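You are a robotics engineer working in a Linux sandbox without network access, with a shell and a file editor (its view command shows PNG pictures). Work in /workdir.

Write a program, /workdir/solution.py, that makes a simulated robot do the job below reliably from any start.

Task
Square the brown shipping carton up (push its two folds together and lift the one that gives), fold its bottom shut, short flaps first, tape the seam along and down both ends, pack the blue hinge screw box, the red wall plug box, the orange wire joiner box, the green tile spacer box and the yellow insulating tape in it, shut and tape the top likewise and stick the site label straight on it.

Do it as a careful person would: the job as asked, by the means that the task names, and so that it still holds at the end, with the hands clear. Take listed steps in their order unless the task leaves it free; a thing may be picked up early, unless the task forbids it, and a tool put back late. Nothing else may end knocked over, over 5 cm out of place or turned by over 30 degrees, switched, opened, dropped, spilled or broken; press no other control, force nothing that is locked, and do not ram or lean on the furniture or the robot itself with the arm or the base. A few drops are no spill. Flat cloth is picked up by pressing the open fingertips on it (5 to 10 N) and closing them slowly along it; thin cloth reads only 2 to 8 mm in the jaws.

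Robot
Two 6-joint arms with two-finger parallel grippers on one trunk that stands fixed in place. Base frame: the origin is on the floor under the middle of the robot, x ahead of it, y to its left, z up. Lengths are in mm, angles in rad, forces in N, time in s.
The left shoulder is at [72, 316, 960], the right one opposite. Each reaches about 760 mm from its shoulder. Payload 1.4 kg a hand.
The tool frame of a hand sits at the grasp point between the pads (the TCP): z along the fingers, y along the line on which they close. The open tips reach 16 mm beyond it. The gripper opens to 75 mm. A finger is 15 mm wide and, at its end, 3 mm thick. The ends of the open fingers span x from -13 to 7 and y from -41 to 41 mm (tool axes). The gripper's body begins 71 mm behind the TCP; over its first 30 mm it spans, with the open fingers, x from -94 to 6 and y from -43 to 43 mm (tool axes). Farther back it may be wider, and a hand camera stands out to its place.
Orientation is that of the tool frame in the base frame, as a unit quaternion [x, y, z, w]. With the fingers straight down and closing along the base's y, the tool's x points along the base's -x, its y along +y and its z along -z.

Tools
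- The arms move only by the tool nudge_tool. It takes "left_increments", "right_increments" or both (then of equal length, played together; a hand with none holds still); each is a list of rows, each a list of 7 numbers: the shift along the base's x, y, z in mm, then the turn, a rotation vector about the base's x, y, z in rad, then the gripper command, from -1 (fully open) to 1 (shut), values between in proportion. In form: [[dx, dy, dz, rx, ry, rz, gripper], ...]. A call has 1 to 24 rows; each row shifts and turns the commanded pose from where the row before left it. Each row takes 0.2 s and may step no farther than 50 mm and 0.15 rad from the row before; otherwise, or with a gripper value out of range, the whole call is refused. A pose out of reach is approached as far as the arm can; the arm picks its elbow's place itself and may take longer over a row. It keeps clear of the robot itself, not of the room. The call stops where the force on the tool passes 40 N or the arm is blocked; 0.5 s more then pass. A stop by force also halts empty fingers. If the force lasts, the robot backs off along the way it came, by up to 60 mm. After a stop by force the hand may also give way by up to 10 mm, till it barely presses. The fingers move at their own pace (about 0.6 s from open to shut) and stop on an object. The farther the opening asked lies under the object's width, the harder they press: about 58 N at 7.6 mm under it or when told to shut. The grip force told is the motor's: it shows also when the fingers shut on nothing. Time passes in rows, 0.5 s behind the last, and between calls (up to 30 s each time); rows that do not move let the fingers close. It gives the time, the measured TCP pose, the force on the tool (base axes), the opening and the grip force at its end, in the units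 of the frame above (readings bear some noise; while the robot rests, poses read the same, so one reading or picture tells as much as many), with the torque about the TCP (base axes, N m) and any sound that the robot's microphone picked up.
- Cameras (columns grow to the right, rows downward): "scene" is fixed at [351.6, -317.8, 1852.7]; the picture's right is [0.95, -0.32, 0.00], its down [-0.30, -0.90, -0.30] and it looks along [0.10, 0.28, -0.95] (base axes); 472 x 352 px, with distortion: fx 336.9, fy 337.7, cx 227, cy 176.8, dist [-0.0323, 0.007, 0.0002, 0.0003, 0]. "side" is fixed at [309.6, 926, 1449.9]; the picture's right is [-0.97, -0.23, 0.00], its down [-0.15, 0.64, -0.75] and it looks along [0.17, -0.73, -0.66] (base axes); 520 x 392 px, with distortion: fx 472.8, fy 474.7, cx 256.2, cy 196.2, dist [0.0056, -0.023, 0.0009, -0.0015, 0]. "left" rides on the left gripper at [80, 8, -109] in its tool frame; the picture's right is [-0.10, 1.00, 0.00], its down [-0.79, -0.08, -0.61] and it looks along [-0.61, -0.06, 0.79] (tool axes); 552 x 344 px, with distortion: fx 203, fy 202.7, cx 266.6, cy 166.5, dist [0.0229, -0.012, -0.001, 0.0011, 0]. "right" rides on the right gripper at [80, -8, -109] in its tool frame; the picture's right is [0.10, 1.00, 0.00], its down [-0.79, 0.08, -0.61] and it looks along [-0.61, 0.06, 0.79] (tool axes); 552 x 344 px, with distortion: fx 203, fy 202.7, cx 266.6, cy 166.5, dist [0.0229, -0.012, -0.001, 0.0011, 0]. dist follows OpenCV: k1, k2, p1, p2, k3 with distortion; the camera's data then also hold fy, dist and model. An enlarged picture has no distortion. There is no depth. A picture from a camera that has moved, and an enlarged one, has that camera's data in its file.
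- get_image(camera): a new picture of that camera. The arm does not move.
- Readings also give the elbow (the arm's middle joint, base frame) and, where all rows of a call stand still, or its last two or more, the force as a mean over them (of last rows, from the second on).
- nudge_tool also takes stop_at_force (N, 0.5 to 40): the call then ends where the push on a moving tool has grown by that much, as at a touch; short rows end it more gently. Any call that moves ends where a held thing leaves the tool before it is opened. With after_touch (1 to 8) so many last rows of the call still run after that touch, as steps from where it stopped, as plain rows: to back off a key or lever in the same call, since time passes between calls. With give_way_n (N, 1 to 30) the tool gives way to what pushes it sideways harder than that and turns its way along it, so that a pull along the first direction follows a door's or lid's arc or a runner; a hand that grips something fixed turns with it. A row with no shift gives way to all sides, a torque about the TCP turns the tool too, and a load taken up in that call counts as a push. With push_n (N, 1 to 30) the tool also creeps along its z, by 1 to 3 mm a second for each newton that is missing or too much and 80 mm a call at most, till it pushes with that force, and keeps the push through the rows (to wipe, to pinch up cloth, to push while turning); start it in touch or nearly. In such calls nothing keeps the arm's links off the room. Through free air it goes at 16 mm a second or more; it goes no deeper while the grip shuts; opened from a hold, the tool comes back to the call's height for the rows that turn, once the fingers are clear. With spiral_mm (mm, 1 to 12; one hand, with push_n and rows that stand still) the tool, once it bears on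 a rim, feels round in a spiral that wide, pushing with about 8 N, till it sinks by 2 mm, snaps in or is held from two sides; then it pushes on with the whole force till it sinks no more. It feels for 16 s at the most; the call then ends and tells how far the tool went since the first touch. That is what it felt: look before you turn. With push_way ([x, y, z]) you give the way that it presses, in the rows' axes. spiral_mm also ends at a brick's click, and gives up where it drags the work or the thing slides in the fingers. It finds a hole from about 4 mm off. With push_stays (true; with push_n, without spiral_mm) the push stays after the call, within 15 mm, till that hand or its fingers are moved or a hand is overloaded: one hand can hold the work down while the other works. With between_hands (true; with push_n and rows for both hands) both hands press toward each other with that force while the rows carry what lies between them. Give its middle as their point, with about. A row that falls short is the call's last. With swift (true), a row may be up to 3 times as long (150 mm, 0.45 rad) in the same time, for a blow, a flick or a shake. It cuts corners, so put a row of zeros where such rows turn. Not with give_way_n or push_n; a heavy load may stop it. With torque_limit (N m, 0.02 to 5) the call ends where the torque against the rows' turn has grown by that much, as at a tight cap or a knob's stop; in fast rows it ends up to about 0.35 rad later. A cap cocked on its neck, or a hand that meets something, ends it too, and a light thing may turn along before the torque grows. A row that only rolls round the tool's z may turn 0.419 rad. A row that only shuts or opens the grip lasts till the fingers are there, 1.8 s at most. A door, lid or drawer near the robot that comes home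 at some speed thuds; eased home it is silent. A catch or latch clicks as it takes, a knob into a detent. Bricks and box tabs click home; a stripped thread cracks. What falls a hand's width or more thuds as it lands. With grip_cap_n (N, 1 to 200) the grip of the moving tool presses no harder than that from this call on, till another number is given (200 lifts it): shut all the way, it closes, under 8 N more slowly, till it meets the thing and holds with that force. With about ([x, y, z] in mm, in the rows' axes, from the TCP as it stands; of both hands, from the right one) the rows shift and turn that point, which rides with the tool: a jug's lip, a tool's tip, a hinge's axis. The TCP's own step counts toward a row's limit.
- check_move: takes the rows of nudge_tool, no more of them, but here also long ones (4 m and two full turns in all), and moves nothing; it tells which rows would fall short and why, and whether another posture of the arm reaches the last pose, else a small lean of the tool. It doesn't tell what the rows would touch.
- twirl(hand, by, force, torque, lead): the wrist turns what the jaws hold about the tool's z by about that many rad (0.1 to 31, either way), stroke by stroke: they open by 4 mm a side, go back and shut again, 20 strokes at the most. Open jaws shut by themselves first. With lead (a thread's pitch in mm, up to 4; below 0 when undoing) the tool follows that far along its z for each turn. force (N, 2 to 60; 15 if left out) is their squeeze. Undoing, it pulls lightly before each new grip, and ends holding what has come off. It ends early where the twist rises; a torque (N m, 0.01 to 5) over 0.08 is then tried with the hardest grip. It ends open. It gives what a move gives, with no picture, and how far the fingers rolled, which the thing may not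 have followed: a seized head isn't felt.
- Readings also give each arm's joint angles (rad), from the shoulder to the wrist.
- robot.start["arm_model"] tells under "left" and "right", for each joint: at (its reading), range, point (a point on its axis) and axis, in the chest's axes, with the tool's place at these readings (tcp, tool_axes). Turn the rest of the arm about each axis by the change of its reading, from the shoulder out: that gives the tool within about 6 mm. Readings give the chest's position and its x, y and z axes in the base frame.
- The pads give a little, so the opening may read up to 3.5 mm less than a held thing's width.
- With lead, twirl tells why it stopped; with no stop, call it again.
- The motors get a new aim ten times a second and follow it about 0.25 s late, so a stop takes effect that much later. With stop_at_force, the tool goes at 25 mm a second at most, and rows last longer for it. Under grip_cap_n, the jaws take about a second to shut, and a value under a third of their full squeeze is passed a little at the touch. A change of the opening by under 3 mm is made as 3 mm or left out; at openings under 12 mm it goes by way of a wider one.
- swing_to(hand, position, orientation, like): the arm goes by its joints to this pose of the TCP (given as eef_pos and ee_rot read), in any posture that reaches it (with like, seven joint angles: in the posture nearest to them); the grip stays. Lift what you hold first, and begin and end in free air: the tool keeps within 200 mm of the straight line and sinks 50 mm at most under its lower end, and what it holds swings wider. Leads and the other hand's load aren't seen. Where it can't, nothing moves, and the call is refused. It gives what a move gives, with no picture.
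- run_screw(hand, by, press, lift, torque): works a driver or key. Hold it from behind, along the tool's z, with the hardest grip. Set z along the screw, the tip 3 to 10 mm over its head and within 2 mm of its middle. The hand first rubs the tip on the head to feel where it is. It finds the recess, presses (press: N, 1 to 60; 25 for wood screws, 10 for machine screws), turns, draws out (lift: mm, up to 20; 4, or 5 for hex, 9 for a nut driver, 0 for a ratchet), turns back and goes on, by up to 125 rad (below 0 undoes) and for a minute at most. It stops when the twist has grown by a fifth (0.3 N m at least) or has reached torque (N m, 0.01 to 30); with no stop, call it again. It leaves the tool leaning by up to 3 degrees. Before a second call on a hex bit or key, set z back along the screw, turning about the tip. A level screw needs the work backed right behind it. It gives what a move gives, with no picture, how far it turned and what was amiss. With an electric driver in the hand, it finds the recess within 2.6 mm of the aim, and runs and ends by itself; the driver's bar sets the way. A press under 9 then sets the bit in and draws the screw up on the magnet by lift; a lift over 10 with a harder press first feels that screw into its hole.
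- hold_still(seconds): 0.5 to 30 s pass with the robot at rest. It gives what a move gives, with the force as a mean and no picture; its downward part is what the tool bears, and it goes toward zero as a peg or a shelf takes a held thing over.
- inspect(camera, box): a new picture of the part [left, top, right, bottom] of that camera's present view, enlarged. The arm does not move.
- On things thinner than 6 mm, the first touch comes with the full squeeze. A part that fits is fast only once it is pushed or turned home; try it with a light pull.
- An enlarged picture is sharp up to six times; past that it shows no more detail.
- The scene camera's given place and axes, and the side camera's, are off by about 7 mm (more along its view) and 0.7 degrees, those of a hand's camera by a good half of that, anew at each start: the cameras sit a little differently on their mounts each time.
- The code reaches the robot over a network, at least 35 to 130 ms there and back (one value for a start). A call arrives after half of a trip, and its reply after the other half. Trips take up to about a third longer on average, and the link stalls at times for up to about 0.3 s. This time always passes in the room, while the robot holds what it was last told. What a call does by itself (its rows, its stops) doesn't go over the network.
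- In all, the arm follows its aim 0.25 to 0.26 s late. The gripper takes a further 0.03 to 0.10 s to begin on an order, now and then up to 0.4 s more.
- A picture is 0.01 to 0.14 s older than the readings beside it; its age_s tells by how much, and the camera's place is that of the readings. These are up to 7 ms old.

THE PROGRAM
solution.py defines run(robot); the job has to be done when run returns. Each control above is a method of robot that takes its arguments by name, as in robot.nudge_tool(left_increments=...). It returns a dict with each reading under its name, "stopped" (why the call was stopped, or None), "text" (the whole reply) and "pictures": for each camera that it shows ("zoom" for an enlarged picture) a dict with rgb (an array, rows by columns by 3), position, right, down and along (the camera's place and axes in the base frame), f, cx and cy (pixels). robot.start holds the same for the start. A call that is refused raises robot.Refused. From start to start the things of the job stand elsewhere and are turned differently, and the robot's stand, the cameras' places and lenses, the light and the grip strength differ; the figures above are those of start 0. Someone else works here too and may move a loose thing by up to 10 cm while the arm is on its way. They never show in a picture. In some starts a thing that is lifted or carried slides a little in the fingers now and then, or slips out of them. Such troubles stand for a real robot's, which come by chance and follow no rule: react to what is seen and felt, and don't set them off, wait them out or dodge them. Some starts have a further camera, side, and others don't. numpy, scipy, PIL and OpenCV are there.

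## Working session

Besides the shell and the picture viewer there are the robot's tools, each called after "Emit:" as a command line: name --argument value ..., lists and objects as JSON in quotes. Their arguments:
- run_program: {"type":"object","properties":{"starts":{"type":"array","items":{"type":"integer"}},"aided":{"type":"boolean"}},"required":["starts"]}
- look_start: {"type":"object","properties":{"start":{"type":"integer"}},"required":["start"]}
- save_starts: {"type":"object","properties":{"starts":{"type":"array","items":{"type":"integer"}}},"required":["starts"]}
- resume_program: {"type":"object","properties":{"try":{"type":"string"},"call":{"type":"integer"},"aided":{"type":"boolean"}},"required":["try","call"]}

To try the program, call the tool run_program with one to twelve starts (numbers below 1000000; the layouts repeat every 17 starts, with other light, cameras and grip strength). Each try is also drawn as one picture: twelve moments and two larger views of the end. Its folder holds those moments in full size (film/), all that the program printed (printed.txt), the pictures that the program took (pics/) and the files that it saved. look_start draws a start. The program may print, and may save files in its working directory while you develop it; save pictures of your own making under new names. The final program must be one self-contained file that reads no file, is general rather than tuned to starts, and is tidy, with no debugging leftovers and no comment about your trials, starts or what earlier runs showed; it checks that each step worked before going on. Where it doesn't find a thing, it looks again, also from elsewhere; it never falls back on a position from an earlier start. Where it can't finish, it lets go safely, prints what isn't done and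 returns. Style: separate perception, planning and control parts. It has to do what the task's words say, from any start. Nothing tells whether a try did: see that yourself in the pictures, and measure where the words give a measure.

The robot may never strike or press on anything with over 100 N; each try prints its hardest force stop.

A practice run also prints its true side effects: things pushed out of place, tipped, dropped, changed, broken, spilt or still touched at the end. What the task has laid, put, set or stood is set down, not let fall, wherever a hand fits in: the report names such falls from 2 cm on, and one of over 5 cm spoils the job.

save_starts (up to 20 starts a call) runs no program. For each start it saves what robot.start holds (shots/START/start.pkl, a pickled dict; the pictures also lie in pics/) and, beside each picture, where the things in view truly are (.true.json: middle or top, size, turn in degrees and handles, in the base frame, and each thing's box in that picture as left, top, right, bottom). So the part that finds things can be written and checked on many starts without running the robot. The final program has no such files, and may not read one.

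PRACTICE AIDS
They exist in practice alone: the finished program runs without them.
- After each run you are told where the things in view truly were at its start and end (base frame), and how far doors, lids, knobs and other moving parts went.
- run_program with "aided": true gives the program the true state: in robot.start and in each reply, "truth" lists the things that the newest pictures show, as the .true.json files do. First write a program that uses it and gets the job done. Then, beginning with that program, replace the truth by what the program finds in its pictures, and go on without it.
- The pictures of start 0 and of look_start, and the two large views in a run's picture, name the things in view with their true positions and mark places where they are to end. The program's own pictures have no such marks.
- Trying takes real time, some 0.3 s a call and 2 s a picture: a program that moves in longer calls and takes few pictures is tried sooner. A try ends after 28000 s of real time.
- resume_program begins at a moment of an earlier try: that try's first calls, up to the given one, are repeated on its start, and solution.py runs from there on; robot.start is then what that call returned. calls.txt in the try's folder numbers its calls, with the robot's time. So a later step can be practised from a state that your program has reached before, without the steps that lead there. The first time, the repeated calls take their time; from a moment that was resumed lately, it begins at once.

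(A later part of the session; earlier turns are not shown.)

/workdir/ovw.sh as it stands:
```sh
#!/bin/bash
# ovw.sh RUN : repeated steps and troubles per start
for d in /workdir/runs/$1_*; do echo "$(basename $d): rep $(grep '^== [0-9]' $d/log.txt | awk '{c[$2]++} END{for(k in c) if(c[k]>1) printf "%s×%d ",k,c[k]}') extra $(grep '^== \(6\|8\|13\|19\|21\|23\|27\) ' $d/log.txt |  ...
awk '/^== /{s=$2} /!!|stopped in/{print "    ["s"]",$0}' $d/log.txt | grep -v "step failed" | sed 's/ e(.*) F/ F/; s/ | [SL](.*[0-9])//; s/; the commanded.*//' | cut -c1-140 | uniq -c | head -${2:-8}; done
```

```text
truly, at the start (base frame, mm): brown shipping carton middle [370.0, 0.0, 742.0], turned -90.0 degrees; blue hinge screw box middle [246.0, 322.0, 759.0], turned -175.0 degrees; brown shipping carton inside top [325.0, 0.0, 828.0], turned -90.0 degrees; red wall plug box middle [274.0, 216.0, 760.0], turned -159.0 degrees; orange wire joiner box middle [346.0, 375.0, 758.0], turned 93.0 degrees; green tile spacer box middle [393.0, 260.0, 757.0], turned -102.0 degrees; yellow insulating tape middle [517.0, 308.0, 749.0], turned -164.0 degrees; site label middle [290.0, -515.0, 815.0], turned -90.0 degrees; brown shipping carton back bottom flap middle [276.0, -170.0, 752.0], turned to 0.0 degrees (shut 90.0, open 0.0); brown shipping carton back wall middle [370.0, -170.0, 752.0], turned to 178.0 degrees (shut 90.0, open 0.0); brown shipping carton front bottom flap middle [276.0, 0.0, 742.0], turned to 0.0 degrees (shut 90.0, open 0.0); brown shipping carton left bottom flap middle [280.0, 35.0, 749.0], turned to 0.0 degrees (shut 90.0, open 0.0); brown shipping carton left wall middle [370.0, 35.0, 749.0], turned to 2.0 degrees (shut 90.0, open 0.0); brown shipping carton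 back top flap middle [464.0, -170.0, 752.0], turned to 0.0 degrees (shut 90.0, open 0.0); brown shipping carton front top flap middle [464.0, 0.0, 742.0], turned to 0.0 degrees (shut 90.0, open 0.0); brown shipping carton right top flap middle [460.0, -205.0, 745.0], turned to -0.0 degrees (shut 90.0, open 0.0)
truly, at the end (base frame, mm): brown shipping carton middle [521.0, -18.0, 792.0], turned -89.0 degrees; blue hinge screw box middle [485.0, -82.0, 766.0], turned 89.0 degrees; brown shipping carton inside top [435.0, -19.0, 748.0], turned -89.0 degrees; red wall plug box middle [410.0, -83.0, 767.0], turned 93.0 degrees; orange wire joiner box middle [480.0, 13.0, 765.0], turned 84.0 degrees; green tile spacer box middle [400.0, 17.0, 764.0], turned -91.0 degrees; yellow insulating tape middle [447.0, -76.0, 796.0], turned -176.0 degrees; site label middle [396.0, -20.0, 845.0], turned 0.0 degrees; label feeder middle [316.0, -515.0, 777.0], turned -90.0 degrees; red tape gun middle [395.0, -380.0, 769.0], turned 2.0 degrees
truly, parts that move: brown shipping carton back bottom flap turns from 90 (shut) to 0 (open) degrees: 0 at the start, -14 to 90.3 on the way, 90 at the end; brown shipping carton back wall turns from 90 (shut) to 0 (open) degrees: 178 at the start, 45 to 178 on the way, 89.9 at the end; brown shipping carton front bottom flap turns from 90 (shut) to 0 (open) degrees: 0 at the start, -0.1 to 90.3 on the way, 90 at the end; brown shipping carton left bottom flap turns from 90 (shut) to 0 (open) degrees: 0 at the start, 0 to 122.2 on the way, 89.7 at the end; brown shipping carton left wall turns from 90 (shut) to 0 (open) degrees: 2 at the start, 2 to 90.1 on the way, 90.1 at the end; brown shipping carton back top flap turns from 90 (shut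) to 0 (open) degrees: 0 at the start, -1.1 to 90.3 on the way, 90.2 at the end; brown shipping carton front top flap turns from 90 (shut) to 0 (open) degrees: 0 at the start, -10.2 to 90.3 on the way, 90.2 at the end; brown shipping carton right top flap turns from 90 (shut) to 0 (open) degrees: -0 at the start, -1.5 to 111.5 on the way, 89.9 at the end
reached the end, cpu 93

start 116: the program ran to its end; ended at 1105 s after 827 calls; force stops 0; side effects: none; picture: runs/104_start116/film.png
truly, at the start (base frame, mm): brown shipping carton middle [393.0, -15.0, 742.0], turned -82.0 degrees; blue hinge screw box middle [431.0, 293.0, 759.0], turned 123.0 degrees; brown shipping carton inside top [349.0, -21.0, 828.0], turned -82.0 degrees; red wall plug box middle [434.0, 170.0, 760.0], turned -9.0 degrees; orange wire joiner box middle [330.0, 293.0, 758.0], turned 76.0 degrees; green tile spacer box middle [567.0, 261.0, 757.0], turned -98.0 degrees; yellow insulating tape middle [699.0, 267.0, 749.0], turned 84.0 degrees; site label middle [354.0, -528.0, 815.0], turned -120.0 degrees; brown shipping carton front bottom flap middle [300.0, -28.0, 742.0], turned to 0.0 degrees (shut 90.0, open 0.0); brown shipping carton left bottom flap middle [299.0, 7.0, 749.0], turned to 0.0 degrees (shut 90.0, open 0.0); brown shipping carton back bottom flap middle [324.0, -196.0, 752.0], turned to 0.0 degrees (shut 90.0, open 0.0); brown shipping carton left wall middle [388.0, 20.0, 749.0], turned to 2.0 degrees (shut 90.0, open 0.0); brown shipping carton back wall middle [417.0, -183.0, 752.0], turned to 178.0 degrees (shut 90.0, open 0.0); brown shipping carton front top flap middle [486.0, -2.0, 742.0], turned to 0.0 degrees (shut 90.0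, open 0.0); brown shipping carton left top flap middle [477.0, 32.0, 749.0], turned to 0.0 degrees (shut 90.0, open 0.0); brown shipping carton back top flap middle [509.0, -170.0, 752.0], turned to 0.0 degrees (shut 90.0, open 0.0)
truly, at the end (base frame, mm): brown shipping carton middle [523.0, -6.0, 792.0], turned -91.0 degrees; blue hinge screw box middle [483.0, -75.0, 766.0], turned 89.0 degrees; brown shipping carton inside top [436.0, -5.0, 748.0], turned -91.0 degrees; red wall plug box middle [407.0, -75.0, 767.0], turned -91.0 degrees; green tile spacer box middle [407.0, 23.0, 764.0], turned -91.0 degrees; yellow insulating tape middle [443.0, -78.0, 796.0], turned 18.0 degrees; site label middle [392.0, -7.0, 845.0], turned 1.0 degrees; label feeder middle [376.0, -541.0, 777.0], turned -120.0 degrees; red tape gun middle [457.0, -370.0, 769.0], turned -1.0 degrees
truly, parts that move: brown shipping carton front bottom flap turns from 90 (shut) to 0 (open) degrees: 0 at the start, -3.5 to 90.3 on the way, 90 at the end; brown shipping carton left bottom flap turns from 90 (shut) to 0 (open) degrees: 0 at the start, -0.5 to 122.2 on the way, 89.7 at the end; brown shipping carton back bottom flap turns from 90 (shut) to 0 (open) degrees: 0 at the start, -13.3 to 90.3 on the way, 90 at the end; brown shipping carton left wall turns from 90 (shut) to 0 (open) degrees: 2 at the start, 2 to 90.3 on the way, 87.7 at the end; brown shipping carton back wall turns from 90 (shut) to 0 (open) degrees: 178 at the start, 45 to 178 on the way, 92.3 at the end; brown shipping carton front top flap turns from 90 (shut) to 0 (open) degrees: 0 at the start, -9.3 to 90.3 on the way, 90.1 at the end; brown shipping carton left top flap turns from 90 (shut) to 0 (open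) degrees: 0 at the start, 0 to 120.2 on the way, 89.8 at the end; brown shipping carton back top flap turns from 90 (shut) to 0 (open) degrees: 0 at the start, -1 to 90.3 on the way, 90.1 at the end
reached the end, cpu 73

start 117: the program ran to its end; ended at 1211 s after 875 calls; force stops 0; side effects: none; picture: runs/104_start117/film.png
truly, at the start (base frame, mm): brown shipping carton middle [404.0, -20.0, 742.0], turned -103.0 degrees; blue hinge screw box middle [299.0, 359.0, 759.0], turned 53.0 degrees; brown shipping carton inside top [361.0, -10.0, 828.0], turned -103.0 degrees; red wall plug box middle [407.0, 364.0, 760.0], turned -74.0 degrees; orange wire joiner box middle [536.0, 200.0, 758.0], turned 97.0 degrees; green tile spacer box middle [339.0, 230.0, 757.0], turned 58.0 degrees; yellow insulating tape middle [555.0, 367.0, 749.0], turned -28.0 degrees; site label middle [403.0, -553.0, 815.0], turned -109.0 degrees; brown shipping carton left bottom flap middle [324.0, 34.0, 749.0], turned to 0.0 degrees (shut 90.0, open 0.0); label feeder middle [428.0, -561.0, 777.0], turned -109.0 degrees; brown shipping carton left wall middle [412.0, 14.0, 749.0], turned to 2.0 degrees (shut 90.0, open 0.0); brown shipping carton front bottom flap middle [313.0, 1.0, 742.0], turned to 0.0 degrees (shut 90.0, open 0.0); brown shipping carton right wall middle [360.0, -220.0, 745.0], turned to 2.0 degrees (shut 90.0, open 0.0); brown shipping carton right bottom flap middle [272.0, -200.0, 745.0], turned to -0.0 degrees (shut 90.0, open 0.0); brown shipping carton right top flap middle [447.0, -240.0, 745.0], turned to -0.0 degrees (shut 90.0, open 0.0); red tape gun middle [523.0, -356.0, 769.0], turned 0.0 degrees
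truly, at the end (base frame, mm): brown shipping carton middle [518.0, -12.0, 792.0], turned -91.0 degrees; blue hinge screw box middle [479.0, -76.0, 766.0], turned -91.0 degrees; brown shipping carton inside top [432.0, -11.0, 748.0], turned -91.0 degrees; red wall plug box middle [398.0, -83.0, 767.0], turned -93.0 degrees; orange wire joiner box middle [478.0, 24.0, 765.0], turned 87.0 degrees; green tile spacer box middle [404.0, 17.0, 764.0], turned -91.0 degrees; yellow insulating tape middle [441.0, -73.0, 796.0], turned -45.0 degrees; site label middle [389.0, -16.0, 845.0], turned -2.0 degrees; label feeder middle [428.0, -561.0, 777.0], turned -109.0 degrees; red tape gun middle [527.0, -362.0, 769.0], turned 0.0 degrees
truly, parts that move: brown shipping carton left bottom flap turns from 90 (shut) to 0 (open) degrees: 0 at the start, -0.7 to 120 on the way, 89.7 at the end; brown shipping carton left wall turns from 90 (shut) to 0 (open) degrees: 2 at the start, 2 to 89.8 on the way, 88.7 at the end; brown shipping carton front bottom flap turns from 90 (shut) to 0 (open) degrees: 0 at the start, -0.7 to 90.3 on the way, 90 at the end; brown shipping carton right wall turns from 90 (shut) to 0 (open) degrees: 2 at the start, 2 to 135 on the way, 88.7 at the end; brown shipping carton right bottom flap turns from 90 (shut) to 0 (open) degrees: -0 at the start, -0 to 119.8 on the way, 89.7 at the end; brown shipping carton right top flap turns from 90 (shut) to 0 (open) degrees: -0 at the start, -1.3 to 111.5 on the way, 89.8 at the end; brown shipping carton back wall turns from 90 (shut) to 0 (open) degrees: 178 at the start, 45 to 178 on the way, 91.3 at the end; brown shipping carton back bottom flap turns from 90 (shut) to 0 (open) degrees: 0 at the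 start, -13.8 to 90.3 on the way, 90 at the end
reached the end, cpu 84

start 118: the program ran to its end; ended at 1165 s after 884 calls; force stops 0; side effects: none; picture: runs/104_start118/film.png
truly, at the start (base frame, mm): brown shipping carton middle [520.0, 50.0, 742.0], turned -90.0 degrees; blue hinge screw box middle [462.0, 410.0, 759.0], turned 132.0 degrees; brown shipping carton inside top [475.0, 50.0, 828.0], turned -90.0 degrees; red wall plug box middle [440.0, 245.0, 760.0], turned -2.0 degrees; orange wire joiner box middle [567.0, 318.0, 758.0], turned 176.0 degrees; green tile spacer box middle [672.0, 232.0, 757.0], turned 41.0 degrees; yellow insulating tape middle [634.0, 423.0, 749.0], turned -103.0 degrees; site label middle [440.0, -465.0, 815.0], turned -90.0 degrees; label feeder middle [466.0, -465.0, 777.0], turned -90.0 degrees; red tape gun middle [544.0, -341.0, 769.0], turned 2.0 degrees; brown shipping carton right bottom flap middle [430.0, -155.0, 745.0], turned to -0.0 degrees (shut 90.0, open 0.0); brown shipping carton back bottom flap middle [426.0, -120.0, 752.0], turned to 0.0 degrees (shut 90.0, open 0.0); brown shipping carton back wall middle [520.0, -120.0, 752.0], turned to 178.0 degrees (shut 90.0, open 0.0)
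truly, at the end (base frame, mm): brown shipping carton middle [523.0, -17.0, 792.0], turned -92.0 degrees; blue hinge screw box middle [481.0, -86.0, 766.0], turned 88.0 degrees; brown shipping carton inside top [436.0, -13.0, 748.0], turned -92.0 degrees; red wall plug box middle [403.0, -82.0, 767.0], turned -89.0 degrees; orange wire joiner box middle [482.0, 11.0, 764.0], turned 84.0 degrees; green tile spacer box middle [406.0, 13.0, 764.0], turned -85.0 degrees; yellow insulating tape middle [444.0, -77.0, 796.0], turned 180.0 degrees; site label middle [395.0, -16.0, 845.0], turned -3.0 degrees; label feeder middle [466.0, -465.0, 777.0], turned -90.0 degrees
truly, parts that move: brown shipping carton right bottom flap turns from 90 (shut) to 0 (open) degrees: -0 at the start, -0 to 120.3 on the way, 89.7 at the end; brown shipping carton back bottom flap turns from 90 (shut) to 0 (open) degrees: 0 at the start, -13 to 90.3 on the way, 90 at the end; brown shipping carton back wall turns from 90 (shut) to 0 (open) degrees: 178 at the start, 45 to 178 on the way, 91.8 at the end; brown shipping carton left bottom flap turns from 90 (shut) to 0 (open) degrees: 0 at the start, 0 to 120.7 on the way, 89.7 at the end; brown shipping carton left wall turns from 90 (shut) to 0 (open) degrees: 2 at the start, 2 to 90 on the way, 88.2 at the end; brown shipping carton front bottom flap turns from 90 (shut) to 0 (open) degrees: 0 at the start, -0.1 to 90.3 on the way, 90 at the end; brown shipping carton left top flap turns from 90 (shut) to 0 (open) degrees: 0 at the start, 0 to 122.9 on the way, 90 at the end; brown shipping carton front top flap turns from 90 (shut) to 0 (open) degrees: 0 at the start, -8.7 to 90.3 on the way, 90.2 at the end
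reached the end, cpu 83

start 119: the program ran to its end; ended at 1108 s after 837 calls; force stops 0; side effects: none; picture: runs/104_start119/film.png
truly, at the start (base frame, mm): blue hinge screw box middle [398.0, 312.0, 759.0], turned 68.0 degrees; brown shipping carton inside top [475.0, 100.0, 828.0], turned -90.0 degrees; red wall plug box middle [418.0, 500.0, 760.0], turned -6.0 degrees; orange wire joiner box middle [703.0, 355.0, 758.0], turned -160.0 degrees; green tile spacer box middle [525.0, 311.0, 757.0], turned -90.0 degrees; yellow insulating tape middle [632.0, 482.0, 749.0], turned -110.0 degrees; site label middle [440.0, -415.0, 815.0], turned -90.0 degrees; brown shipping carton back bottom flap middle [426.0, -70.0, 752.0], turned to 0.0 degrees (shut 90.0, open 0.0); brown shipping carton right bottom flap middle [430.0, -105.0, 745.0], turned to -0.0 degrees (shut 90.0, open 0.0); brown shipping carton front bottom flap middle [426.0, 100.0, 742.0], turned to 0.0 degrees (shut 90.0, open 0.0); brown shipping carton left bottom flap middle [430.0, 135.0, 749.0], turned to 0.0 degrees (shut 90.0, open 0.0); brown shipping carton back wall middle [520.0, -70.0, 752.0], turned to 178.0 degrees (shut 90.0, open 0.0); brown shipping carton left wall middle [520.0, 135.0, 749.0], turned to 2.0 degrees (shut 90.0, open 0.0); brown shipping carton left top flap middle [610.0, 135.0, 749.0], turned to 0.0 degrees (shut 90.0, open 0.0); brown shipping carton back top flap middle [614.0, -70.0, 752.0], turned to 0.0 degrees (shut 90.0, open 0.0); brown shipping carton front top flap middle [614.0, 100.0, 742.0], turned to 0.0 degrees (shut 90.0, open 0.0)
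truly, at the end (base frame, mm): brown shipping carton middle [523.0, -9.0, 792.0], turned -89.0 degrees; brown shipping carton inside top [436.0, -10.0, 748.0], turned -89.0 degrees; red wall plug box middle [408.0, -79.0, 767.0], turned -88.0 degrees; orange wire joiner box middle [480.0, 16.0, 764.0], turned 91.0 degrees; green tile spacer box middle [406.0, 19.0, 764.0], turned -90.0 degrees; yellow insulating tape middle [448.0, -70.0, 796.0], turned 160.0 degrees; site label middle [395.0, -17.0, 845.0], turned 1.0 degrees; label feeder middle [466.0, -415.0, 777.0], turned -90.0 degrees
truly, parts that move: brown shipping carton back bottom flap turns from 90 (shut) to 0 (open) degrees: 0 at the start, -12.2 to 90.3 on the way, 90 at the end; brown shipping carton right bottom flap turns from 90 (shut) to 0 (open) degrees: -0 at the start, -0 to 120.6 on the way, 89.7 at the end; brown shipping carton front bottom flap turns from 90 (shut) to 0 (open) degrees: 0 at the start, -0.1 to 90.3 on the way, 90 at the end; brown shipping carton left bottom flap turns from 90 (shut) to 0 (open) degrees: 0 at the start, -0.3 to 122.4 on the way, 89.7 at the end; brown shipping carton back wall turns from 90 (shut) to 0 (open) degrees: 178 at the start, 45 to 178 on the way, 91 at the end; brown shipping carton left wall turns from 90 (shut) to 0 (open) degrees: 2 at the start, 2 to 89.5 on the way, 89 at the end; brown shipping carton left top flap turns from 90 (shut) to 0 (open) degrees: 0 at the start, 0 to 118.5 on the way, 89.9 at the end; brown shipping carton back top flap turns from 90 (shut) to 0 (open) degrees: 0 at the start, -0.5 to 90.3 on the way, 90.2 at the end
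reached the end, cpu 76

start 120: the program ran to its end; ended at 1150 s after 874 calls; force stops 0; side effects: none; picture: runs/104_start120/film.png
truly, at the start (base frame, mm): blue hinge screw box middle [350.0, 421.0, 759.0], turned -91.0 degrees; brown shipping carton inside top [425.0, 50.0, 828.0], turned -90.0 degrees; red wall plug box middle [390.0, 245.0, 760.0], turned -2.0 degrees; orange wire joiner box middle [492.0, 441.0, 758.0], turned -33.0 degrees; green tile spacer box middle [606.0, 247.0, 757.0], turned 48.0 degrees; yellow insulating tape middle [635.0, 362.0, 749.0], turned -11.0 degrees; site label middle [390.0, -465.0, 815.0], turned -90.0 degrees; brown shipping carton back bottom flap middle [376.0, -120.0, 752.0], turned to 0.0 degrees (shut 90.0, open 0.0); brown shipping carton right bottom flap middle [380.0, -155.0, 745.0], turned to -0.0 degrees (shut 90.0, open 0.0); brown shipping carton front bottom flap middle [376.0, 50.0, 742.0], turned to 0.0 degrees (shut 90.0, open 0.0); brown shipping carton left bottom flap middle [380.0, 85.0, 749.0], turned to 0.0 degrees (shut 90.0, open 0.0); brown shipping carton back wall middle [470.0, -120.0, 752.0], turned to 178.0 degrees (shut 90.0, open 0.0); brown shipping carton right wall middle [470.0, -155.0, 745.0], turned to 2.0 degrees (shut 90.0, open 0.0); brown shipping carton left wall middle [470.0, 85.0, 749.0], turned to 2.0 degrees (shut 90.0, open 0.0); brown shipping carton back top flap middle [564.0, -120.0, 752.0], turned to 0.0 degrees (shut 90.0, open 0.0); brown shipping carton left top flap middle [560.0, 85.0, 749.0], turned to 0.0 degrees (shut 90.0, open 0.0)
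truly, at the end (base frame, mm): brown shipping carton middle [526.0, -9.0, 792.0], turned -91.0 degrees; blue hinge screw box middle [487.0, -78.0, 766.0], turned 89.0 degrees; brown shipping carton inside top [439.0, -8.0, 748.0], turned -91.0 degrees; red wall plug box middle [411.0, -78.0, 767.0], turned -88.0 degrees; green tile spacer box middle [410.0, 20.0, 764.0], turned -91.0 degrees; yellow insulating tape middle [452.0, -72.0, 796.0], turned -138.0 degrees; site label middle [400.0, -11.0, 845.0], turned -4.0 degrees; label feeder middle [416.0, -465.0, 777.0], turned -90.0 degrees; red tape gun middle [493.0, -326.0, 769.0], turned 4.0 degrees
truly, parts that move: brown shipping carton back bottom flap turns from 90 (shut) to 0 (open) degrees: 0 at the start, -12.9 to 90.3 on the way, 90 at the end; brown shipping carton right bottom flap turns from 90 (shut) to 0 (open) degrees: -0 at the start, -0 to 116.9 on the way, 89.7 at the end; brown shipping carton front bottom flap turns from 90 (shut) to 0 (open) degrees: 0 at the start, -0.1 to 90.3 on the way, 90 at the end; brown shipping carton left bottom flap turns from 90 (shut) to 0 (open) degrees: 0 at the start, 0 to 119.8 on the way, 89.7 at the end; brown shipping carton back wall turns from 90 (shut) to 0 (open) degrees: 178 at the start, 45 to 178 on the way, 92.3 at the end; brown shipping carton right wall turns from 90 (shut) to 0 (open) degrees: 2 at the start, 2 to 135 on the way, 87.7 at the end; brown shipping carton left wall turns from 90 (shut) to 0 (open) degrees: 2 at the start, 2 to 89.4 on the way, 87.7 at the end; brown shipping carton back top flap turns from 90 (shut) to 0 (open) degrees: 0 at the start, -2.6 to 90.3 on the way, 90.2 at the end
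reached the end, cpu 84

start 121: the program ran to its end; ended at 1124 s after 846 calls; force stops 0; side effects: none; picture: runs/104_start121/film.png
truly, at the start (base frame, mm): brown shipping carton middle [465.0, 7.0, 742.0], turned -100.0 degrees; blue hinge screw box middle [431.0, 344.0, 759.0], turned 139.0 degrees; brown shipping carton inside top [421.0, 15.0, 828.0], turned -100.0 degrees; red wall plug box middle [298.0, 207.0, 760.0], turned 111.0 degrees; orange wire joiner box middle [410.0, 226.0, 758.0], turned 11.0 degrees; green tile spacer box middle [541.0, 203.0, 757.0], turned -175.0 degrees; yellow insulating tape middle [597.0, 290.0, 749.0], turned 1.0 degrees; site label middle [363.0, -529.0, 815.0], turned -84.0 degrees; brown shipping carton back bottom flap middle [343.0, -143.0, 752.0], turned to 0.0 degrees (shut 90.0, open 0.0); brown shipping carton right bottom flap middle [340.0, -179.0, 745.0], turned to -0.0 degrees (shut 90.0, open 0.0); brown shipping carton front bottom flap middle [373.0, 24.0, 742.0], turned to 0.0 degrees (shut 90.0, open 0.0); brown shipping carton left bottom flap middle [383.0, 58.0, 749.0], turned to 0.0 degrees (shut 90.0, open 0.0); brown shipping carton back wall middle [435.0, -160.0, 752.0], turned to 178.0 degrees (shut 90.0, open 0.0); brown shipping carton left wall middle [471.0, 42.0, 749.0], turned to 2.0 degrees (shut 90.0, open 0.0); brown shipping carton back top flap middle [527.0, -177.0, 752.0], turned to 0.0 degrees (shut 90.0, open 0.0); brown shipping carton front top flap middle [557.0, -9.0, 742.0], turned to 0.0 degrees (shut 90.0, open 0.0)
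truly, at the end (base frame, mm): brown shipping carton middle [528.0, -11.0, 792.0], turned -90.0 degrees; blue hinge screw box middle [486.0, -81.0, 766.0], turned 90.0 degrees; brown shipping carton inside top [441.0, -11.0, 748.0], turned -90.0 degrees; red wall plug box middle [413.0, -80.0, 767.0], turned 91.0 degrees; orange wire joiner box middle [487.0, 13.0, 764.0], turned -87.0 degrees; green tile spacer box middle [412.0, 13.0, 763.0], turned 89.0 degrees; yellow insulating tape middle [452.0, -74.0, 796.0], turned -129.0 degrees; site label middle [398.0, -13.0, 845.0], turned 0.0 degrees; label feeder middle [389.0, -526.0, 777.0], turned -84.0 degrees; red tape gun middle [429.0, -368.0, 769.0], turned -6.0 degrees
truly, parts that move: brown shipping carton back bottom flap turns from 90 (shut) to 0 (open) degrees: 0 at the start, -12.9 to 90.3 on the way, 90 at the end; brown shipping carton right bottom flap turns from 90 (shut) to 0 (open) degrees: -0 at the start, -0 to 120.4 on the way, 89.7 at the end; brown shipping carton front bottom flap turns from 90 (shut) to 0 (open) degrees: 0 at the start, -0.4 to 90.3 on the way, 90 at the end; brown shipping carton left bottom flap turns from 90 (shut) to 0 (open) degrees: 0 at the start, 0 to 121.9 on the way, 89.7 at the end; brown shipping carton back wall turns from 90 (shut) to 0 (open) degrees: 178 at the start, 45 to 178 on the way, 90.8 at the end; brown shipping carton left wall turns from 90 (shut) to 0 (open) degrees: 2 at the start, 2 to 89.3 on the way, 89.2 at the end; brown shipping carton back top flap turns from 90 (shut) to 0 (open) degrees: 0 at the start, -1.1 to 90.3 on the way, 90 at the end; brown shipping carton front top flap turns from 90 (shut) to 0 (open) degrees: 0 at the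 start, -8.9 to 90.3 on the way, 90.1 at the end
reached the end, cpu 77

start 122: the program ran to its end; ended at 1137 s after 869 calls; force stops 0; side effects: none; picture: runs/104_start122/film.png
truly, at the start (base frame, mm): brown shipping carton middle [405.0, -25.0, 742.0], turned -73.0 degrees; blue hinge screw box middle [632.0, 261.0, 759.0], turned 175.0 degrees; brown shipping carton inside top [362.0, -38.0, 828.0], turned -73.0 degrees; red wall plug box middle [317.0, 290.0, 760.0], turned 79.0 degrees; orange wire joiner box middle [416.0, 284.0, 758.0], turned -32.0 degrees; green tile spacer box middle [428.0, 179.0, 757.0], turned 72.0 degrees; yellow insulating tape middle [677.0, 352.0, 749.0], turned 29.0 degrees; site label middle [512.0, -556.0, 815.0], turned -129.0 degrees; brown shipping carton front bottom flap middle [315.0, -53.0, 742.0], turned to 0.0 degrees (shut 90.0, open 0.0); brown shipping carton back bottom flap middle [366.0, -215.0, 752.0], turned to 0.0 degrees (shut 90.0, open 0.0); brown shipping carton left bottom flap middle [309.0, -18.0, 749.0], turned to 0.0 degrees (shut 90.0, open 0.0); brown shipping carton back wall middle [455.0, -187.0, 752.0], turned to 178.0 degrees (shut 90.0, open 0.0); brown shipping carton left wall middle [395.0, 8.0, 749.0], turned to 2.0 degrees (shut 90.0, open 0.0); brown shipping carton front top flap middle [495.0, 3.0, 742.0], turned to 0.0 degrees (shut 90.0, open 0.0); brown shipping carton left top flap middle [481.0, 35.0, 749.0], turned to 0.0 degrees (shut 90.0, open 0.0); brown shipping carton back top flap middle [545.0, -160.0, 752.0], turned to 0.0 degrees (shut 90.0, open 0.0)
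truly, at the end (base frame, mm): brown shipping carton middle [522.0, -7.0, 792.0], turned -92.0 degrees; blue hinge screw box middle [480.0, -76.0, 766.0], turned 87.0 degrees; brown shipping carton inside top [435.0, -4.0, 748.0], turned -92.0 degrees; red wall plug box middle [404.0, -70.0, 767.0], turned -91.0 degrees; orange wire joiner box middle [483.0, 19.0, 764.0], turned -91.0 degrees; yellow insulating tape middle [446.0, -66.0, 796.0], turned -50.0 degrees; site label middle [393.0, -13.0, 845.0], turned -2.0 degrees; label feeder middle [532.0, -572.0, 777.0], turned -129.0 degrees; red tape gun middle [534.0, -395.0, 769.0], turned 10.0 degrees
truly, parts that move: brown shipping carton front bottom flap turns from 90 (shut) to 0 (open) degrees: 0 at the start, -0.1 to 90.3 on the way, 90 at the end; brown shipping carton back bottom flap turns from 90 (shut) to 0 (open) degrees: 0 at the start, -14 to 90.3 on the way, 90 at the end; brown shipping carton left bottom flap turns from 90 (shut) to 0 (open) degrees: 0 at the start, -0.5 to 122.3 on the way, 89.7 at the end; brown shipping carton back wall turns from 90 (shut) to 0 (open) degrees: 178 at the start, 45 to 178 on the way, 92.2 at the end; brown shipping carton left wall turns from 90 (shut) to 0 (open) degrees: 2 at the start, 2 to 135 on the way, 87.8 at the end; brown shipping carton front top flap turns from 90 (shut) to 0 (open) degrees: 0 at the start, -9 to 90.3 on the way, 90.1 at the end; brown shipping carton left top flap turns from 90 (shut) to 0 (open) degrees: 0 at the start, 0 to 121.3 on the way, 89.9 at the end; brown shipping carton back top flap turns from 90 (shut) to 0 (open) degrees: 0 at the start, -1.5 to 90.3 on the way, 90.2 at the end
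reached the end, cpu 82

start 123: the program ran to its end; ended at 1115 s after 854 calls; force stops 0; side effects: none; picture: runs/104_start123/film.png
truly, at the start (base frame, mm): brown shipping carton middle [499.0, 107.0, 742.0], turned -83.0 degrees; blue hinge screw box middle [369.0, 295.0, 759.0], turned 110.0 degrees; brown shipping carton inside top [455.0, 101.0, 828.0], turned -83.0 degrees; red wall plug box middle [479.0, 466.0, 760.0], turned 114.0 degrees; orange wire joiner box middle [537.0, 361.0, 758.0], turned -15.0 degrees; green tile spacer box middle [357.0, 452.0, 757.0], turned -69.0 degrees; yellow insulating tape middle [637.0, 421.0, 749.0], turned -110.0 degrees; site label middle [427.0, -442.0, 815.0], turned -72.0 degrees; label feeder middle [451.0, -435.0, 777.0], turned -72.0 degrees; red tape gun middle [565.0, -235.0, 769.0], turned -2.0 degrees; brown shipping carton right bottom flap middle [436.0, -108.0, 745.0], turned to -0.0 degrees (shut 90.0, open 0.0); brown shipping carton back bottom flap middle [428.0, -74.0, 752.0], turned to 0.0 degrees (shut 90.0, open 0.0); brown shipping carton back wall middle [521.0, -62.0, 752.0], turned to 178.0 degrees (shut 90.0, open 0.0)
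truly, at the end (base frame, mm): brown shipping carton middle [516.0, -12.0, 792.0], turned -89.0 degrees; blue hinge screw box middle [478.0, -79.0, 766.0], turned 89.0 degrees; brown shipping carton inside top [429.0, -13.0, 748.0], turned -89.0 degrees; red wall plug box middle [401.0, -79.0, 767.0], turned 91.0 degrees; orange wire joiner box middle [477.0, 12.0, 764.0], turned -96.0 degrees; green tile spacer box middle [398.0, 15.0, 764.0], turned -91.0 degrees; yellow insulating tape middle [440.0, -80.0, 796.0], turned 158.0 degrees; site label middle [388.0, -16.0, 845.0], turned -1.0 degrees; label feeder middle [451.0, -435.0, 777.0], turned -72.0 degrees
truly, parts that move: brown shipping carton right bottom flap turns from 90 (shut) to 0 (open) degrees: -0 at the start, -0 to 121 on the way, 89.7 at the end; brown shipping carton back bottom flap turns from 90 (shut) to 0 (open) degrees: 0 at the start, -12.6 to 90.3 on the way, 90 at the end; brown shipping carton back wall turns from 90 (shut) to 0 (open) degrees: 178 at the start, 45 to 178 on the way, 91.3 at the end; brown shipping carton left bottom flap turns from 90 (shut) to 0 (open) degrees: 0 at the start, 0 to 121.8 on the way, 89.7 at the end; brown shipping carton left wall turns from 90 (shut) to 0 (open) degrees: 2 at the start, 2 to 89.5 on the way, 88.7 at the end; brown shipping carton front bottom flap turns from 90 (shut) to 0 (open) degrees: 0 at the start, -1.7 to 90.3 on the way, 90 at the end; brown shipping carton left top flap turns from 90 (shut) to 0 (open) degrees: 0 at the start, 0 to 122.1 on the way, 89.8 at the end; brown shipping carton front top flap turns from 90 (shut) to 0 (open) degrees: 0 at the start, -8.8 to 90.3 on the way, 90.1 at the end
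reached the end, cpu 82
```

```bash
cd /workdir; ./ovw.sh 104 6; grep -n "^== \|!!\|GUN\|CARRY\|PUSH\|thud\|stopped\|GAVE\|CHECK" runs/104_start113/log.txt | sed 's/ | S.*[0-9])//' | cut -c1-170 | awk '/== (10|25) /{on=1} /== (11|26) /{on=0} on' | head -50
```

```text
104_start112: rep 15×2  extra 6  0 thud
104_start113: rep 10×2 25×3  extra  1 thud
      1     [10] #295 carton:4 R(466 -522 979) F(0 -1 0) w0.0 heard: thud stopped in row 13 (right hand): the held thing left the tool
      1     [25] #991 carton:4 R(535 -458 1020) F(-2 2 -0) w0.0 stopped in row 9 (right hand): the held thing left the tool
      1     [26] #1224 stick_label:25 R(387 -52 865) F(0 1 0) w14.2 stopped in row 1 (left hand): the force on the tool passed its limit at 40 N (th
104_start114: rep 2×2 17×2  extra  0 thud
104_start115: rep 14×2 15×2 25×2  extra  0 thud
      1     [25] #712 carton:4 R(504 -454 1019) F(-1 2 1) w0.0 stopped in row 10 (right hand): the held thing left the tool
104_start116: rep  extra  0 thud
104_start117: rep 17×2  extra  0 thud
104_start118: rep 16×2 17×2  extra  0 thud
104_start119: rep 16×2  extra  0 thud
104_start120: rep 17×2 18×2  extra 8  0 thud
      1     [18]    !! TROUBLE at pick_up:6 the yellow insulating tape is not between the fingers
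104_start121: rep 17×2  extra  0 thud
104_start122: rep 16×3  extra  0 thud
      1     [16]    !! TROUBLE at pick_up:6 the orange wire joiner box is not between the fingers
104_start123: rep 16×2  extra  0 thud
      1     [16] #488 set_down:10 L(455 299 779) F(2 0 -0) w22.2 stopped in row 10 (left hand): the held thing left the tool
125:== 10 taping the bottom (resume at 241, t=352)
128:   GUN seen (354 -411 769) 2 r0 true (351 -411 769) yaw 2.0 tilt 0 fresh
152:#295 carton:4 R(466 -522 979) e(5 0 15) F(0 -1 0) w0.0 heard: thud stopped in row 13 (right hand): the held thing left the tool; the commanded pose is now the measure
164:   GUN seen (453 -487 761) 87 r90 true (456 -493 758) yaw 88.0 tilt 90 fresh
168:   PUSH -> (497 -462 761)
177:   GUN seen (481 -474 760) 71 r90 true (482 -479 758) yaw 72.0 tilt 90 fresh
181:   CARRY (18 4 1) 74.0 roll 90 -> (440 -360 769) 60 0
204:   GUN seen (449 -369 769) 64 r0 true (449 -376 769) yaw 64.0 tilt 0 fresh
208:   CARRY (18 0 4) 62.0 roll 0 -> (353 -393 769) 3 0
227:   GUN seen (354 -393 769) 3 r0 true (351 -394 769) yaw 3.0 tilt 0 fresh
230:   !! step failed: the move was stopped: stopped in row 13 (right hand): the held thing left the tool; the commanded pose is now the measured one
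237:== 10 taping the bottom (resume at 473, t=608)
241:   GUN seen (355 -393 769) 3 r0 true (351 -394 769) yaw 3.0 tilt 0 fresh
281:   GUN seen (359 -401 769) 3 r0 true (357 -401 769) yaw 3.0 tilt 0 fresh
429:== 25 taping the top (resume at 839, t=1118)
432:   GUN seen (360 -400 769) 3 r0 true (357 -401 769) yaw 3.0 tilt 0 fresh
484:   GUN seen (364 -402 769) 4 r0 true (362 -401 769) yaw 3.0 tilt 0 old
489:== 25 taping the top (resume at 957, t=1274)
493:   GUN seen (364 -400 769) 3 r0 true (362 -401 769) yaw 3.0 tilt 0 fresh
506:#991 carton:4 R(535 -458 1020) e(74 64 56) F(-2 2 -0) w0.0 stopped in row 9 (right hand): the held thing left the tool; the commanded pose is now the measured one
517:   GUN seen (439 -441 828) 27 r0 true (437 -444 828) yaw 28.0 tilt 24 fresh
521:   CARRY (18 0 4) 62.0 roll 0 -> (353 -393 769) 3 0
538:   GUN seen (350 -394 769) 3 r0 true (349 -395 769) yaw 3.0 tilt 0 fresh
541:   !! step failed: the move was stopped: stopped in row 9 (right hand): the held thing left the tool; the commanded pose is now the measured one
548:== 25 taping the top (resume at 1073, t=1384)
552:   GUN seen (352 -394 769) 3 r0 true (349 -395 769) yaw 3.0 tilt 0 fresh
592:   GUN seen (365 -402 769) 2 r0 true (363 -404 769) yaw 3.0 tilt 0 old
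```

```bash
cd /workdir; awk '/^== /{on=($2==26)} on' runs/104_start113/log.txt | cut -c1-175 | tail -28; sed -n '/^def stick_label/,/^def labelled/p' src/p_steps.py; sed -n '/^def pack(/,/^def packed/p' src/p_steps.py
```

```text
#1201 stick_label:8 R(390 -43 949) e(1 -3 2) F(-4 -0 -1) w0.4
#1203 stick_label:9 R(389 -39 949) e(2 -3 3) F(0 -0 -0) w0.4
#1205 stick_label:9 R(388 -38 946) e(1 -2 2) F(0 -0 0) w0.4
#1207 stick_label:9 R(388 -39 946) e(1 -1 0) F(0 0 0) w0.4
   LABEL seen off (0 0 0) 1.3 true (-43 4) yaw 6
#1210 stick_label:12 R(388 -40 946) e(-0 -1 -2) F(4 1 -0) w0.4
#1212 stick_label:13 R(388 -40 946) e(-0 -1 -4) F(0 -0 0) w0.4
#1214 stick_label:13 R(388 -39 948) e(-0 -1 -4) F(4 -0 0) w0.4
#1216 stick_label:16 R(388 -52 863) e(0 1 4) F(3 0 -0) w0.4
#1218 stick_label:21 L(386 33 888) e(-2 1 3) F(2 -1 0) w0.0
#1220 stick_label:22 L(388 13 863) e(-0 1 -2) F(3 -2 -1) w0.0
#1222 stick_label:23 L(379 -0 850) e(-10 8 2) F(-5 5 17) w0.0
#1224 stick_label:25 R(387 -52 865) e(-1 1 6) F(0 1 0) w14.2 | S(431 -13) y1.0 s0 (90 90 90 90) stopped in row 1 (left hand): the force on the tool passed its limit at 40 N (t
   !! step failed: the move was stopped: stopped in row 1 (left hand): the force on the tool passed its limit at 40 N (the readings are from after the stop); the commanded pos
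#1226 wait:1
#1228 recover:10 L(382 -1 852) e(0 0 0) F(0 1 0) w0.0
#1230 recover:10 R(387 -52 865) e(0 0 0) F(-1 -1 -0) w14.2
#1232 recover:11 R(387 -52 864) e(-0 -0 -1) F(1 0 1) w29.3
#1234 recover:15 R(385 -52 909) e(-2 -0 -5) F(-3 0 -1) w29.3
#1236 recover:15 L(378 2 895) e(-3 3 -7) F(-2 2 -1) w0.0
#1238 recover:16 R(294 -502 1056) e(5 -2 -2) F(2 -1 2) w29.3
#1240 recover:16 L(291 508 1057) e(-0 0 -6) F(-1 -0 -1) w0.0
   SEEN S(430 -12) y1.1 s0 (90 90 90 90)  TRUE S(431 -13) y1.0 s0 (90 90 90 90) fits (1.26) 1 1.26
   LABEL at (-47 -2) yaw 3 True
#1244 sight_gun:2 R(293 -503 1055) e(3 -2 -2) F(0 0 -1) w74.7
#1246 sight_gun:7 R(339 -405 879) e(1 -1 -1) F(0 -0 1) w74.7
   GUN seen (365 -403 769) 3 r0 true (363 -404 769) yaw 3.0 tilt 0 fresh
#1249 run:16 R(290 -500 1050) e(1 0 -7) F(-0 1 -2) w74.7
def stick_label(w):
    """Takes the label unless the fingers have it already, lays it on the carton and presses it on."""
    arms, place = w.arms, label_place(w.carton().pose)
    if not w.label_hold:
        peel_label(w, place)
    azimuth, pitch = w.label_hold
    arms.load['right'] = Load(Pose(), vec(0, 0, 50, 65)[None], TIP, 0.0)
    over = on_label_end(place, LABEL_GRIP + 15, 102, azimuth, pitch)
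    w.travel('right', over)
    arms.settle('right', over)
    aim = straightened(w, place)
    over = on_label_end(aim, LABEL_GRIP + 15, 102, azimuth, pitch)
    arms.go('right', over, step=8, turn=3)
    arms.settle('right', over)
    aim = aim.moved(arms.goal['right'].p - over.p)
    arms.load['right'] = None
    arms.go('right', [on_label_end(aim, LABEL_GRIP + x, z, azimuth, pitch) for x, z in ((15, 55), (7, 38), (2, 20), (0, 9))], step=8)

    def dab(*spots):
        arms.go('left', [on_label(place, x, y, z, press) for x, y in spots for z, press in ((20, 0), (2, 6), (2, 6), (20, 0))], step=15)

    w.travel('left', on_label(place, 45, 0, 40))
    dab((45, 0), (25, 0))
    arms.go('left', [on_label(place, 5, 0, 20), on_label(place, 5, 0, 2, 10)], step=15)
    w.label_hold = None
    arms.grip({'right': 14}, rows=3)
    arms.go('right', [on_label_end(aim, x, z, azimuth, pitch) for x, z in ((-55, 14), (-100, 14), (-120, 40))], step=6, loose=True)
    arms.go('left', on_label(place, 5, 0, 20))
    dab((-12, 0), (-30, 0), (-48, 0))
    arms.go('left', on_label(place, -48, 0, 60))


def labelled(w):
def pack(w, goods):
    """Sets a thing into the carton. What is still in the hand is first laid on the table, to be taken anew; a carton that is astray
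    is brought back, and a neighbour that seems to be in the way is moved off."""
    carton, load = w.carton(), w.arms.load['left']
    if load:
        set_down(w, load.goods, clearing(w.room, load.goods))
    if norm(SITE - carton[:2]) > 50 or abs(carton.yaw) > 12:
        w.try_out(PLACING)
    if len(w.failed_picks) in (3, 5) and neighbours(w.room, goods):
        move_goods(w, neighbours(w.room, goods)[0], plan_moving_aside)
    move_goods(w, goods, plan_packing)


def packed(w, goods):
```

```bash
cd /workdir; sed -n '/^def sight_label/,/^def stick_label/p; /^def labelled/,$p' src/p_steps.py; sed -n '/^def label_place/,/^def on_label(/p' src/k_poses.py; grep -A3 "^def on_label(" src/k_poses.py; grep -h "stick_label:23 " runs/104*/log.txt runs/100*/log.txt runs/095*/log.txt | sed 's/.*stick_label:23//; s/ w0.*//' | tr '\n' ';'; echo; grep -n "stick_label:8 \|peel_label" runs/104_start113/log.txt | head -3 | cut -c1-120
```

```text
def sight_label(w):
    """Looks at the label on its feeder from the hand; if it is not there, at that whole side of the table."""
    for _ in range(3):
        aimed = w.room.feeder
        view = w.look('right', aimed * lattice(170, 130), enlarged=False)
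        found = find_label(Chart([view], aimed.p[:2] - 200, aimed.p[:2] + 200, LABEL_Z, step=1.0))
        if found.misfit < WELL_SEEN:
            w.room.feeder = found.pose
            return found.pose
        w.room.feeder = w.search('right', find_label, LABEL_Z) or aimed
    raise Trouble('the label is not on its feeder')


def peel_label(w, place):
    """Pinches the label's free end, short of the feeder's lip, and peels it off upward."""
    arms, feeder = w.arms, sight_label(w)
    pitch, azimuth = label_approach(w.space('right', w.room.boxes(without=('feeder', 'carton'))), feeder, place)
    arms.grip({'left': 0, 'right': 30})
    before = on_label_end(feeder, LABEL_GRIP + 3 * w.attempt, 0, azimuth, pitch, 35)
    w.travel('right', before)
    arms.settle('right', before)
    arms.shift('right', 35 * before.R[:, 2], step=10)
    for _ in range(4):
        arms.grip({'right': 0}, cap=20, rows=6)
        if arms.width('right') < 2.5:
            w.label_hold = azimuth, pitch
            return arms.shift('right', 110 * Z, step=8, loose=True)
        arms.grip({'right': 30}, rows=3)
        arms.shift('right', -6 * feeder.R[:, 0])
    raise Trouble('the fingers do not shut on the label')


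def straightened(w, place):
    """The place to aim at for the label, which hangs from the fingers over it, to come to lie straight in that place."""
    plane = level_pose(*place.p[:2], w.arms.tip('right')[2] + 10, place.yaw)
    label, misfit = find_hanging_label(w.eyes.chart('scene', plane.p, 110, plane.p[2] - 35), plane)
    off = plane.inv() * label if misfit < WELL_SEEN else Pose()
    if abs(off.yaw) > 20 or abs(off.p[1]) > 30:
        off = Pose()
    turn = off.yaw ** 3 / (off.yaw ** 2 + 9)  # a turn of a degree or two is mostly the picture's noise
    return place * level_pose(off.p[0], 0, 0, 0) * level_pose(*off.p[:2], 0, turn + LABEL_VEER).inv()


def stick_label(w):
def labelled(w):
    carton = w.carton()
    top = carton.pose * (lattice(2 * FLANK, 2 * END) + TOP * Z)
    found = find_label(Chart([w.see('left', top)], top.min(0)[:2] - 10, top.max(0)[:2] + 10, top[0, 2], step=1.0))
    if found.misfit > 2 * WELL_SEEN:
        return False
    require(abs(wrap(found.pose.yaw - label_place(carton.pose).yaw, 180)) < 10, 'the label is stuck on askew')
    return True
def label_place(K):
    return K * level_pose(-41, 0, TOP, 90)


def on_label_end(label, x, z, azimuth, pitch=18.0, back=0.0):
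    """The right hand's pinch on the label's free end."""
    return touch(label, (x, 0, z), heading(pitch, azimuth, 90), tip=vec(-3, 0, 16 + back))


def label_approach(space, feeder, place):
    """The pitch and the azimuth of the right hand that leave it room and reach at the feeder and at the carton."""
    def ease(way):
        pitch, azimuth = way
        poses = [on_label_end(feeder, LABEL_GRIP, z, azimuth, pitch, back) for z, back in ((0, 35), (0, 0), (110, 0))]
        poses += [on_label_end(place, x, z, azimuth, pitch) for x, z in ((-25, 102), (-40, 9), (-120, 40))]
        return min(space.ease(pose, 12) for pose in poses) - (pitch - 18) / 5 - abs(azimuth) / 20

    return max(itertools.product((18, 22, 26, 30, 35, 45), range(-40, 51, 10)), key=ease)


def on_label(label, x, y, z, press=0.0):
def on_label(label, x, y, z, press=0.0):
    return touch(label, (x, y, z), heading(50, -140), -press * Z)


 L(390 -4 849) e(-8 5 1) F(-4 4 19); L(379 -0 850) e(-10 8 2) F(-5 5 17); L(384 8 850) e(-11 12 2) F(-4 6 16); L(388 -7 851) e(-6 7 3) F(-3 5 18); L(380 7 848) e(-13 11 1) F(-2 2 16); L(383 2 849) e(-10 9 1) F(-3 3 15); L(393 -8 849) e(-5 3 2) F(-5 5 17); L(388 3 850) e(-9 11 3) F(-5 4 16); L(385 7 848) e(-10 11 1) F(-3 3 18); L(385 0 850) e(-14 10 2) F(-4 5 17); L(394 9 849) e(-4 12 2) F(-3 3 17); L(387 -2 850) e(-6 9 2) F(-4 4 18); L(390 -11 849) e(-13 3 1) F(-4 4 16); L(399 -9 851) e(-7 6 4) F(-4 4 18); L(383 1 849) e(-10 13 2) F(-3 4 18); L(387 1 848) e(-9 11 1) F(-4 3 16); L(384 -6 849) e(-9 8 1) F(-3 3 18); L(381 -3 850) e(-12 9 2) F(-3 3 16); L(378 -2 848) e(-12 8 1) F(-3 3 18); L(388 2 850) e(-10 7 3) F(-4 4 19); L(387 5 848) e(-10 8 1) F(-3 3 16); L(385 1 849) e(-11 8 2) F(-5 5 15); L(388 0 851) e(-8 7 3) F(-3 3 16); L(384 -2 850) e(-11 6 2) F(-3 3 16); L(398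 0 853) e(-8 7 5) F(-5 4 17); L(384 -4 850) e(-8 7 3) F(-4 4 17); L(384 6 849) e(-10 11 2) F(-2 3 16);
604:#1185 peel_label:4 L(290 507 1063) e(-1 -1 -0) F(0 -0 0) w0.0 R(303 -437 1011) e(-1 -0 1) F(0 0 1) w30.1
605:#1187 peel_label:6 R(269 -525 833) e(1 -1 0) F(0 -1 1) w30.1
606:#1189 peel_label:7 R(267 -524 831) e(0 -1 -1) F(1 -2 -0) w30.1
```

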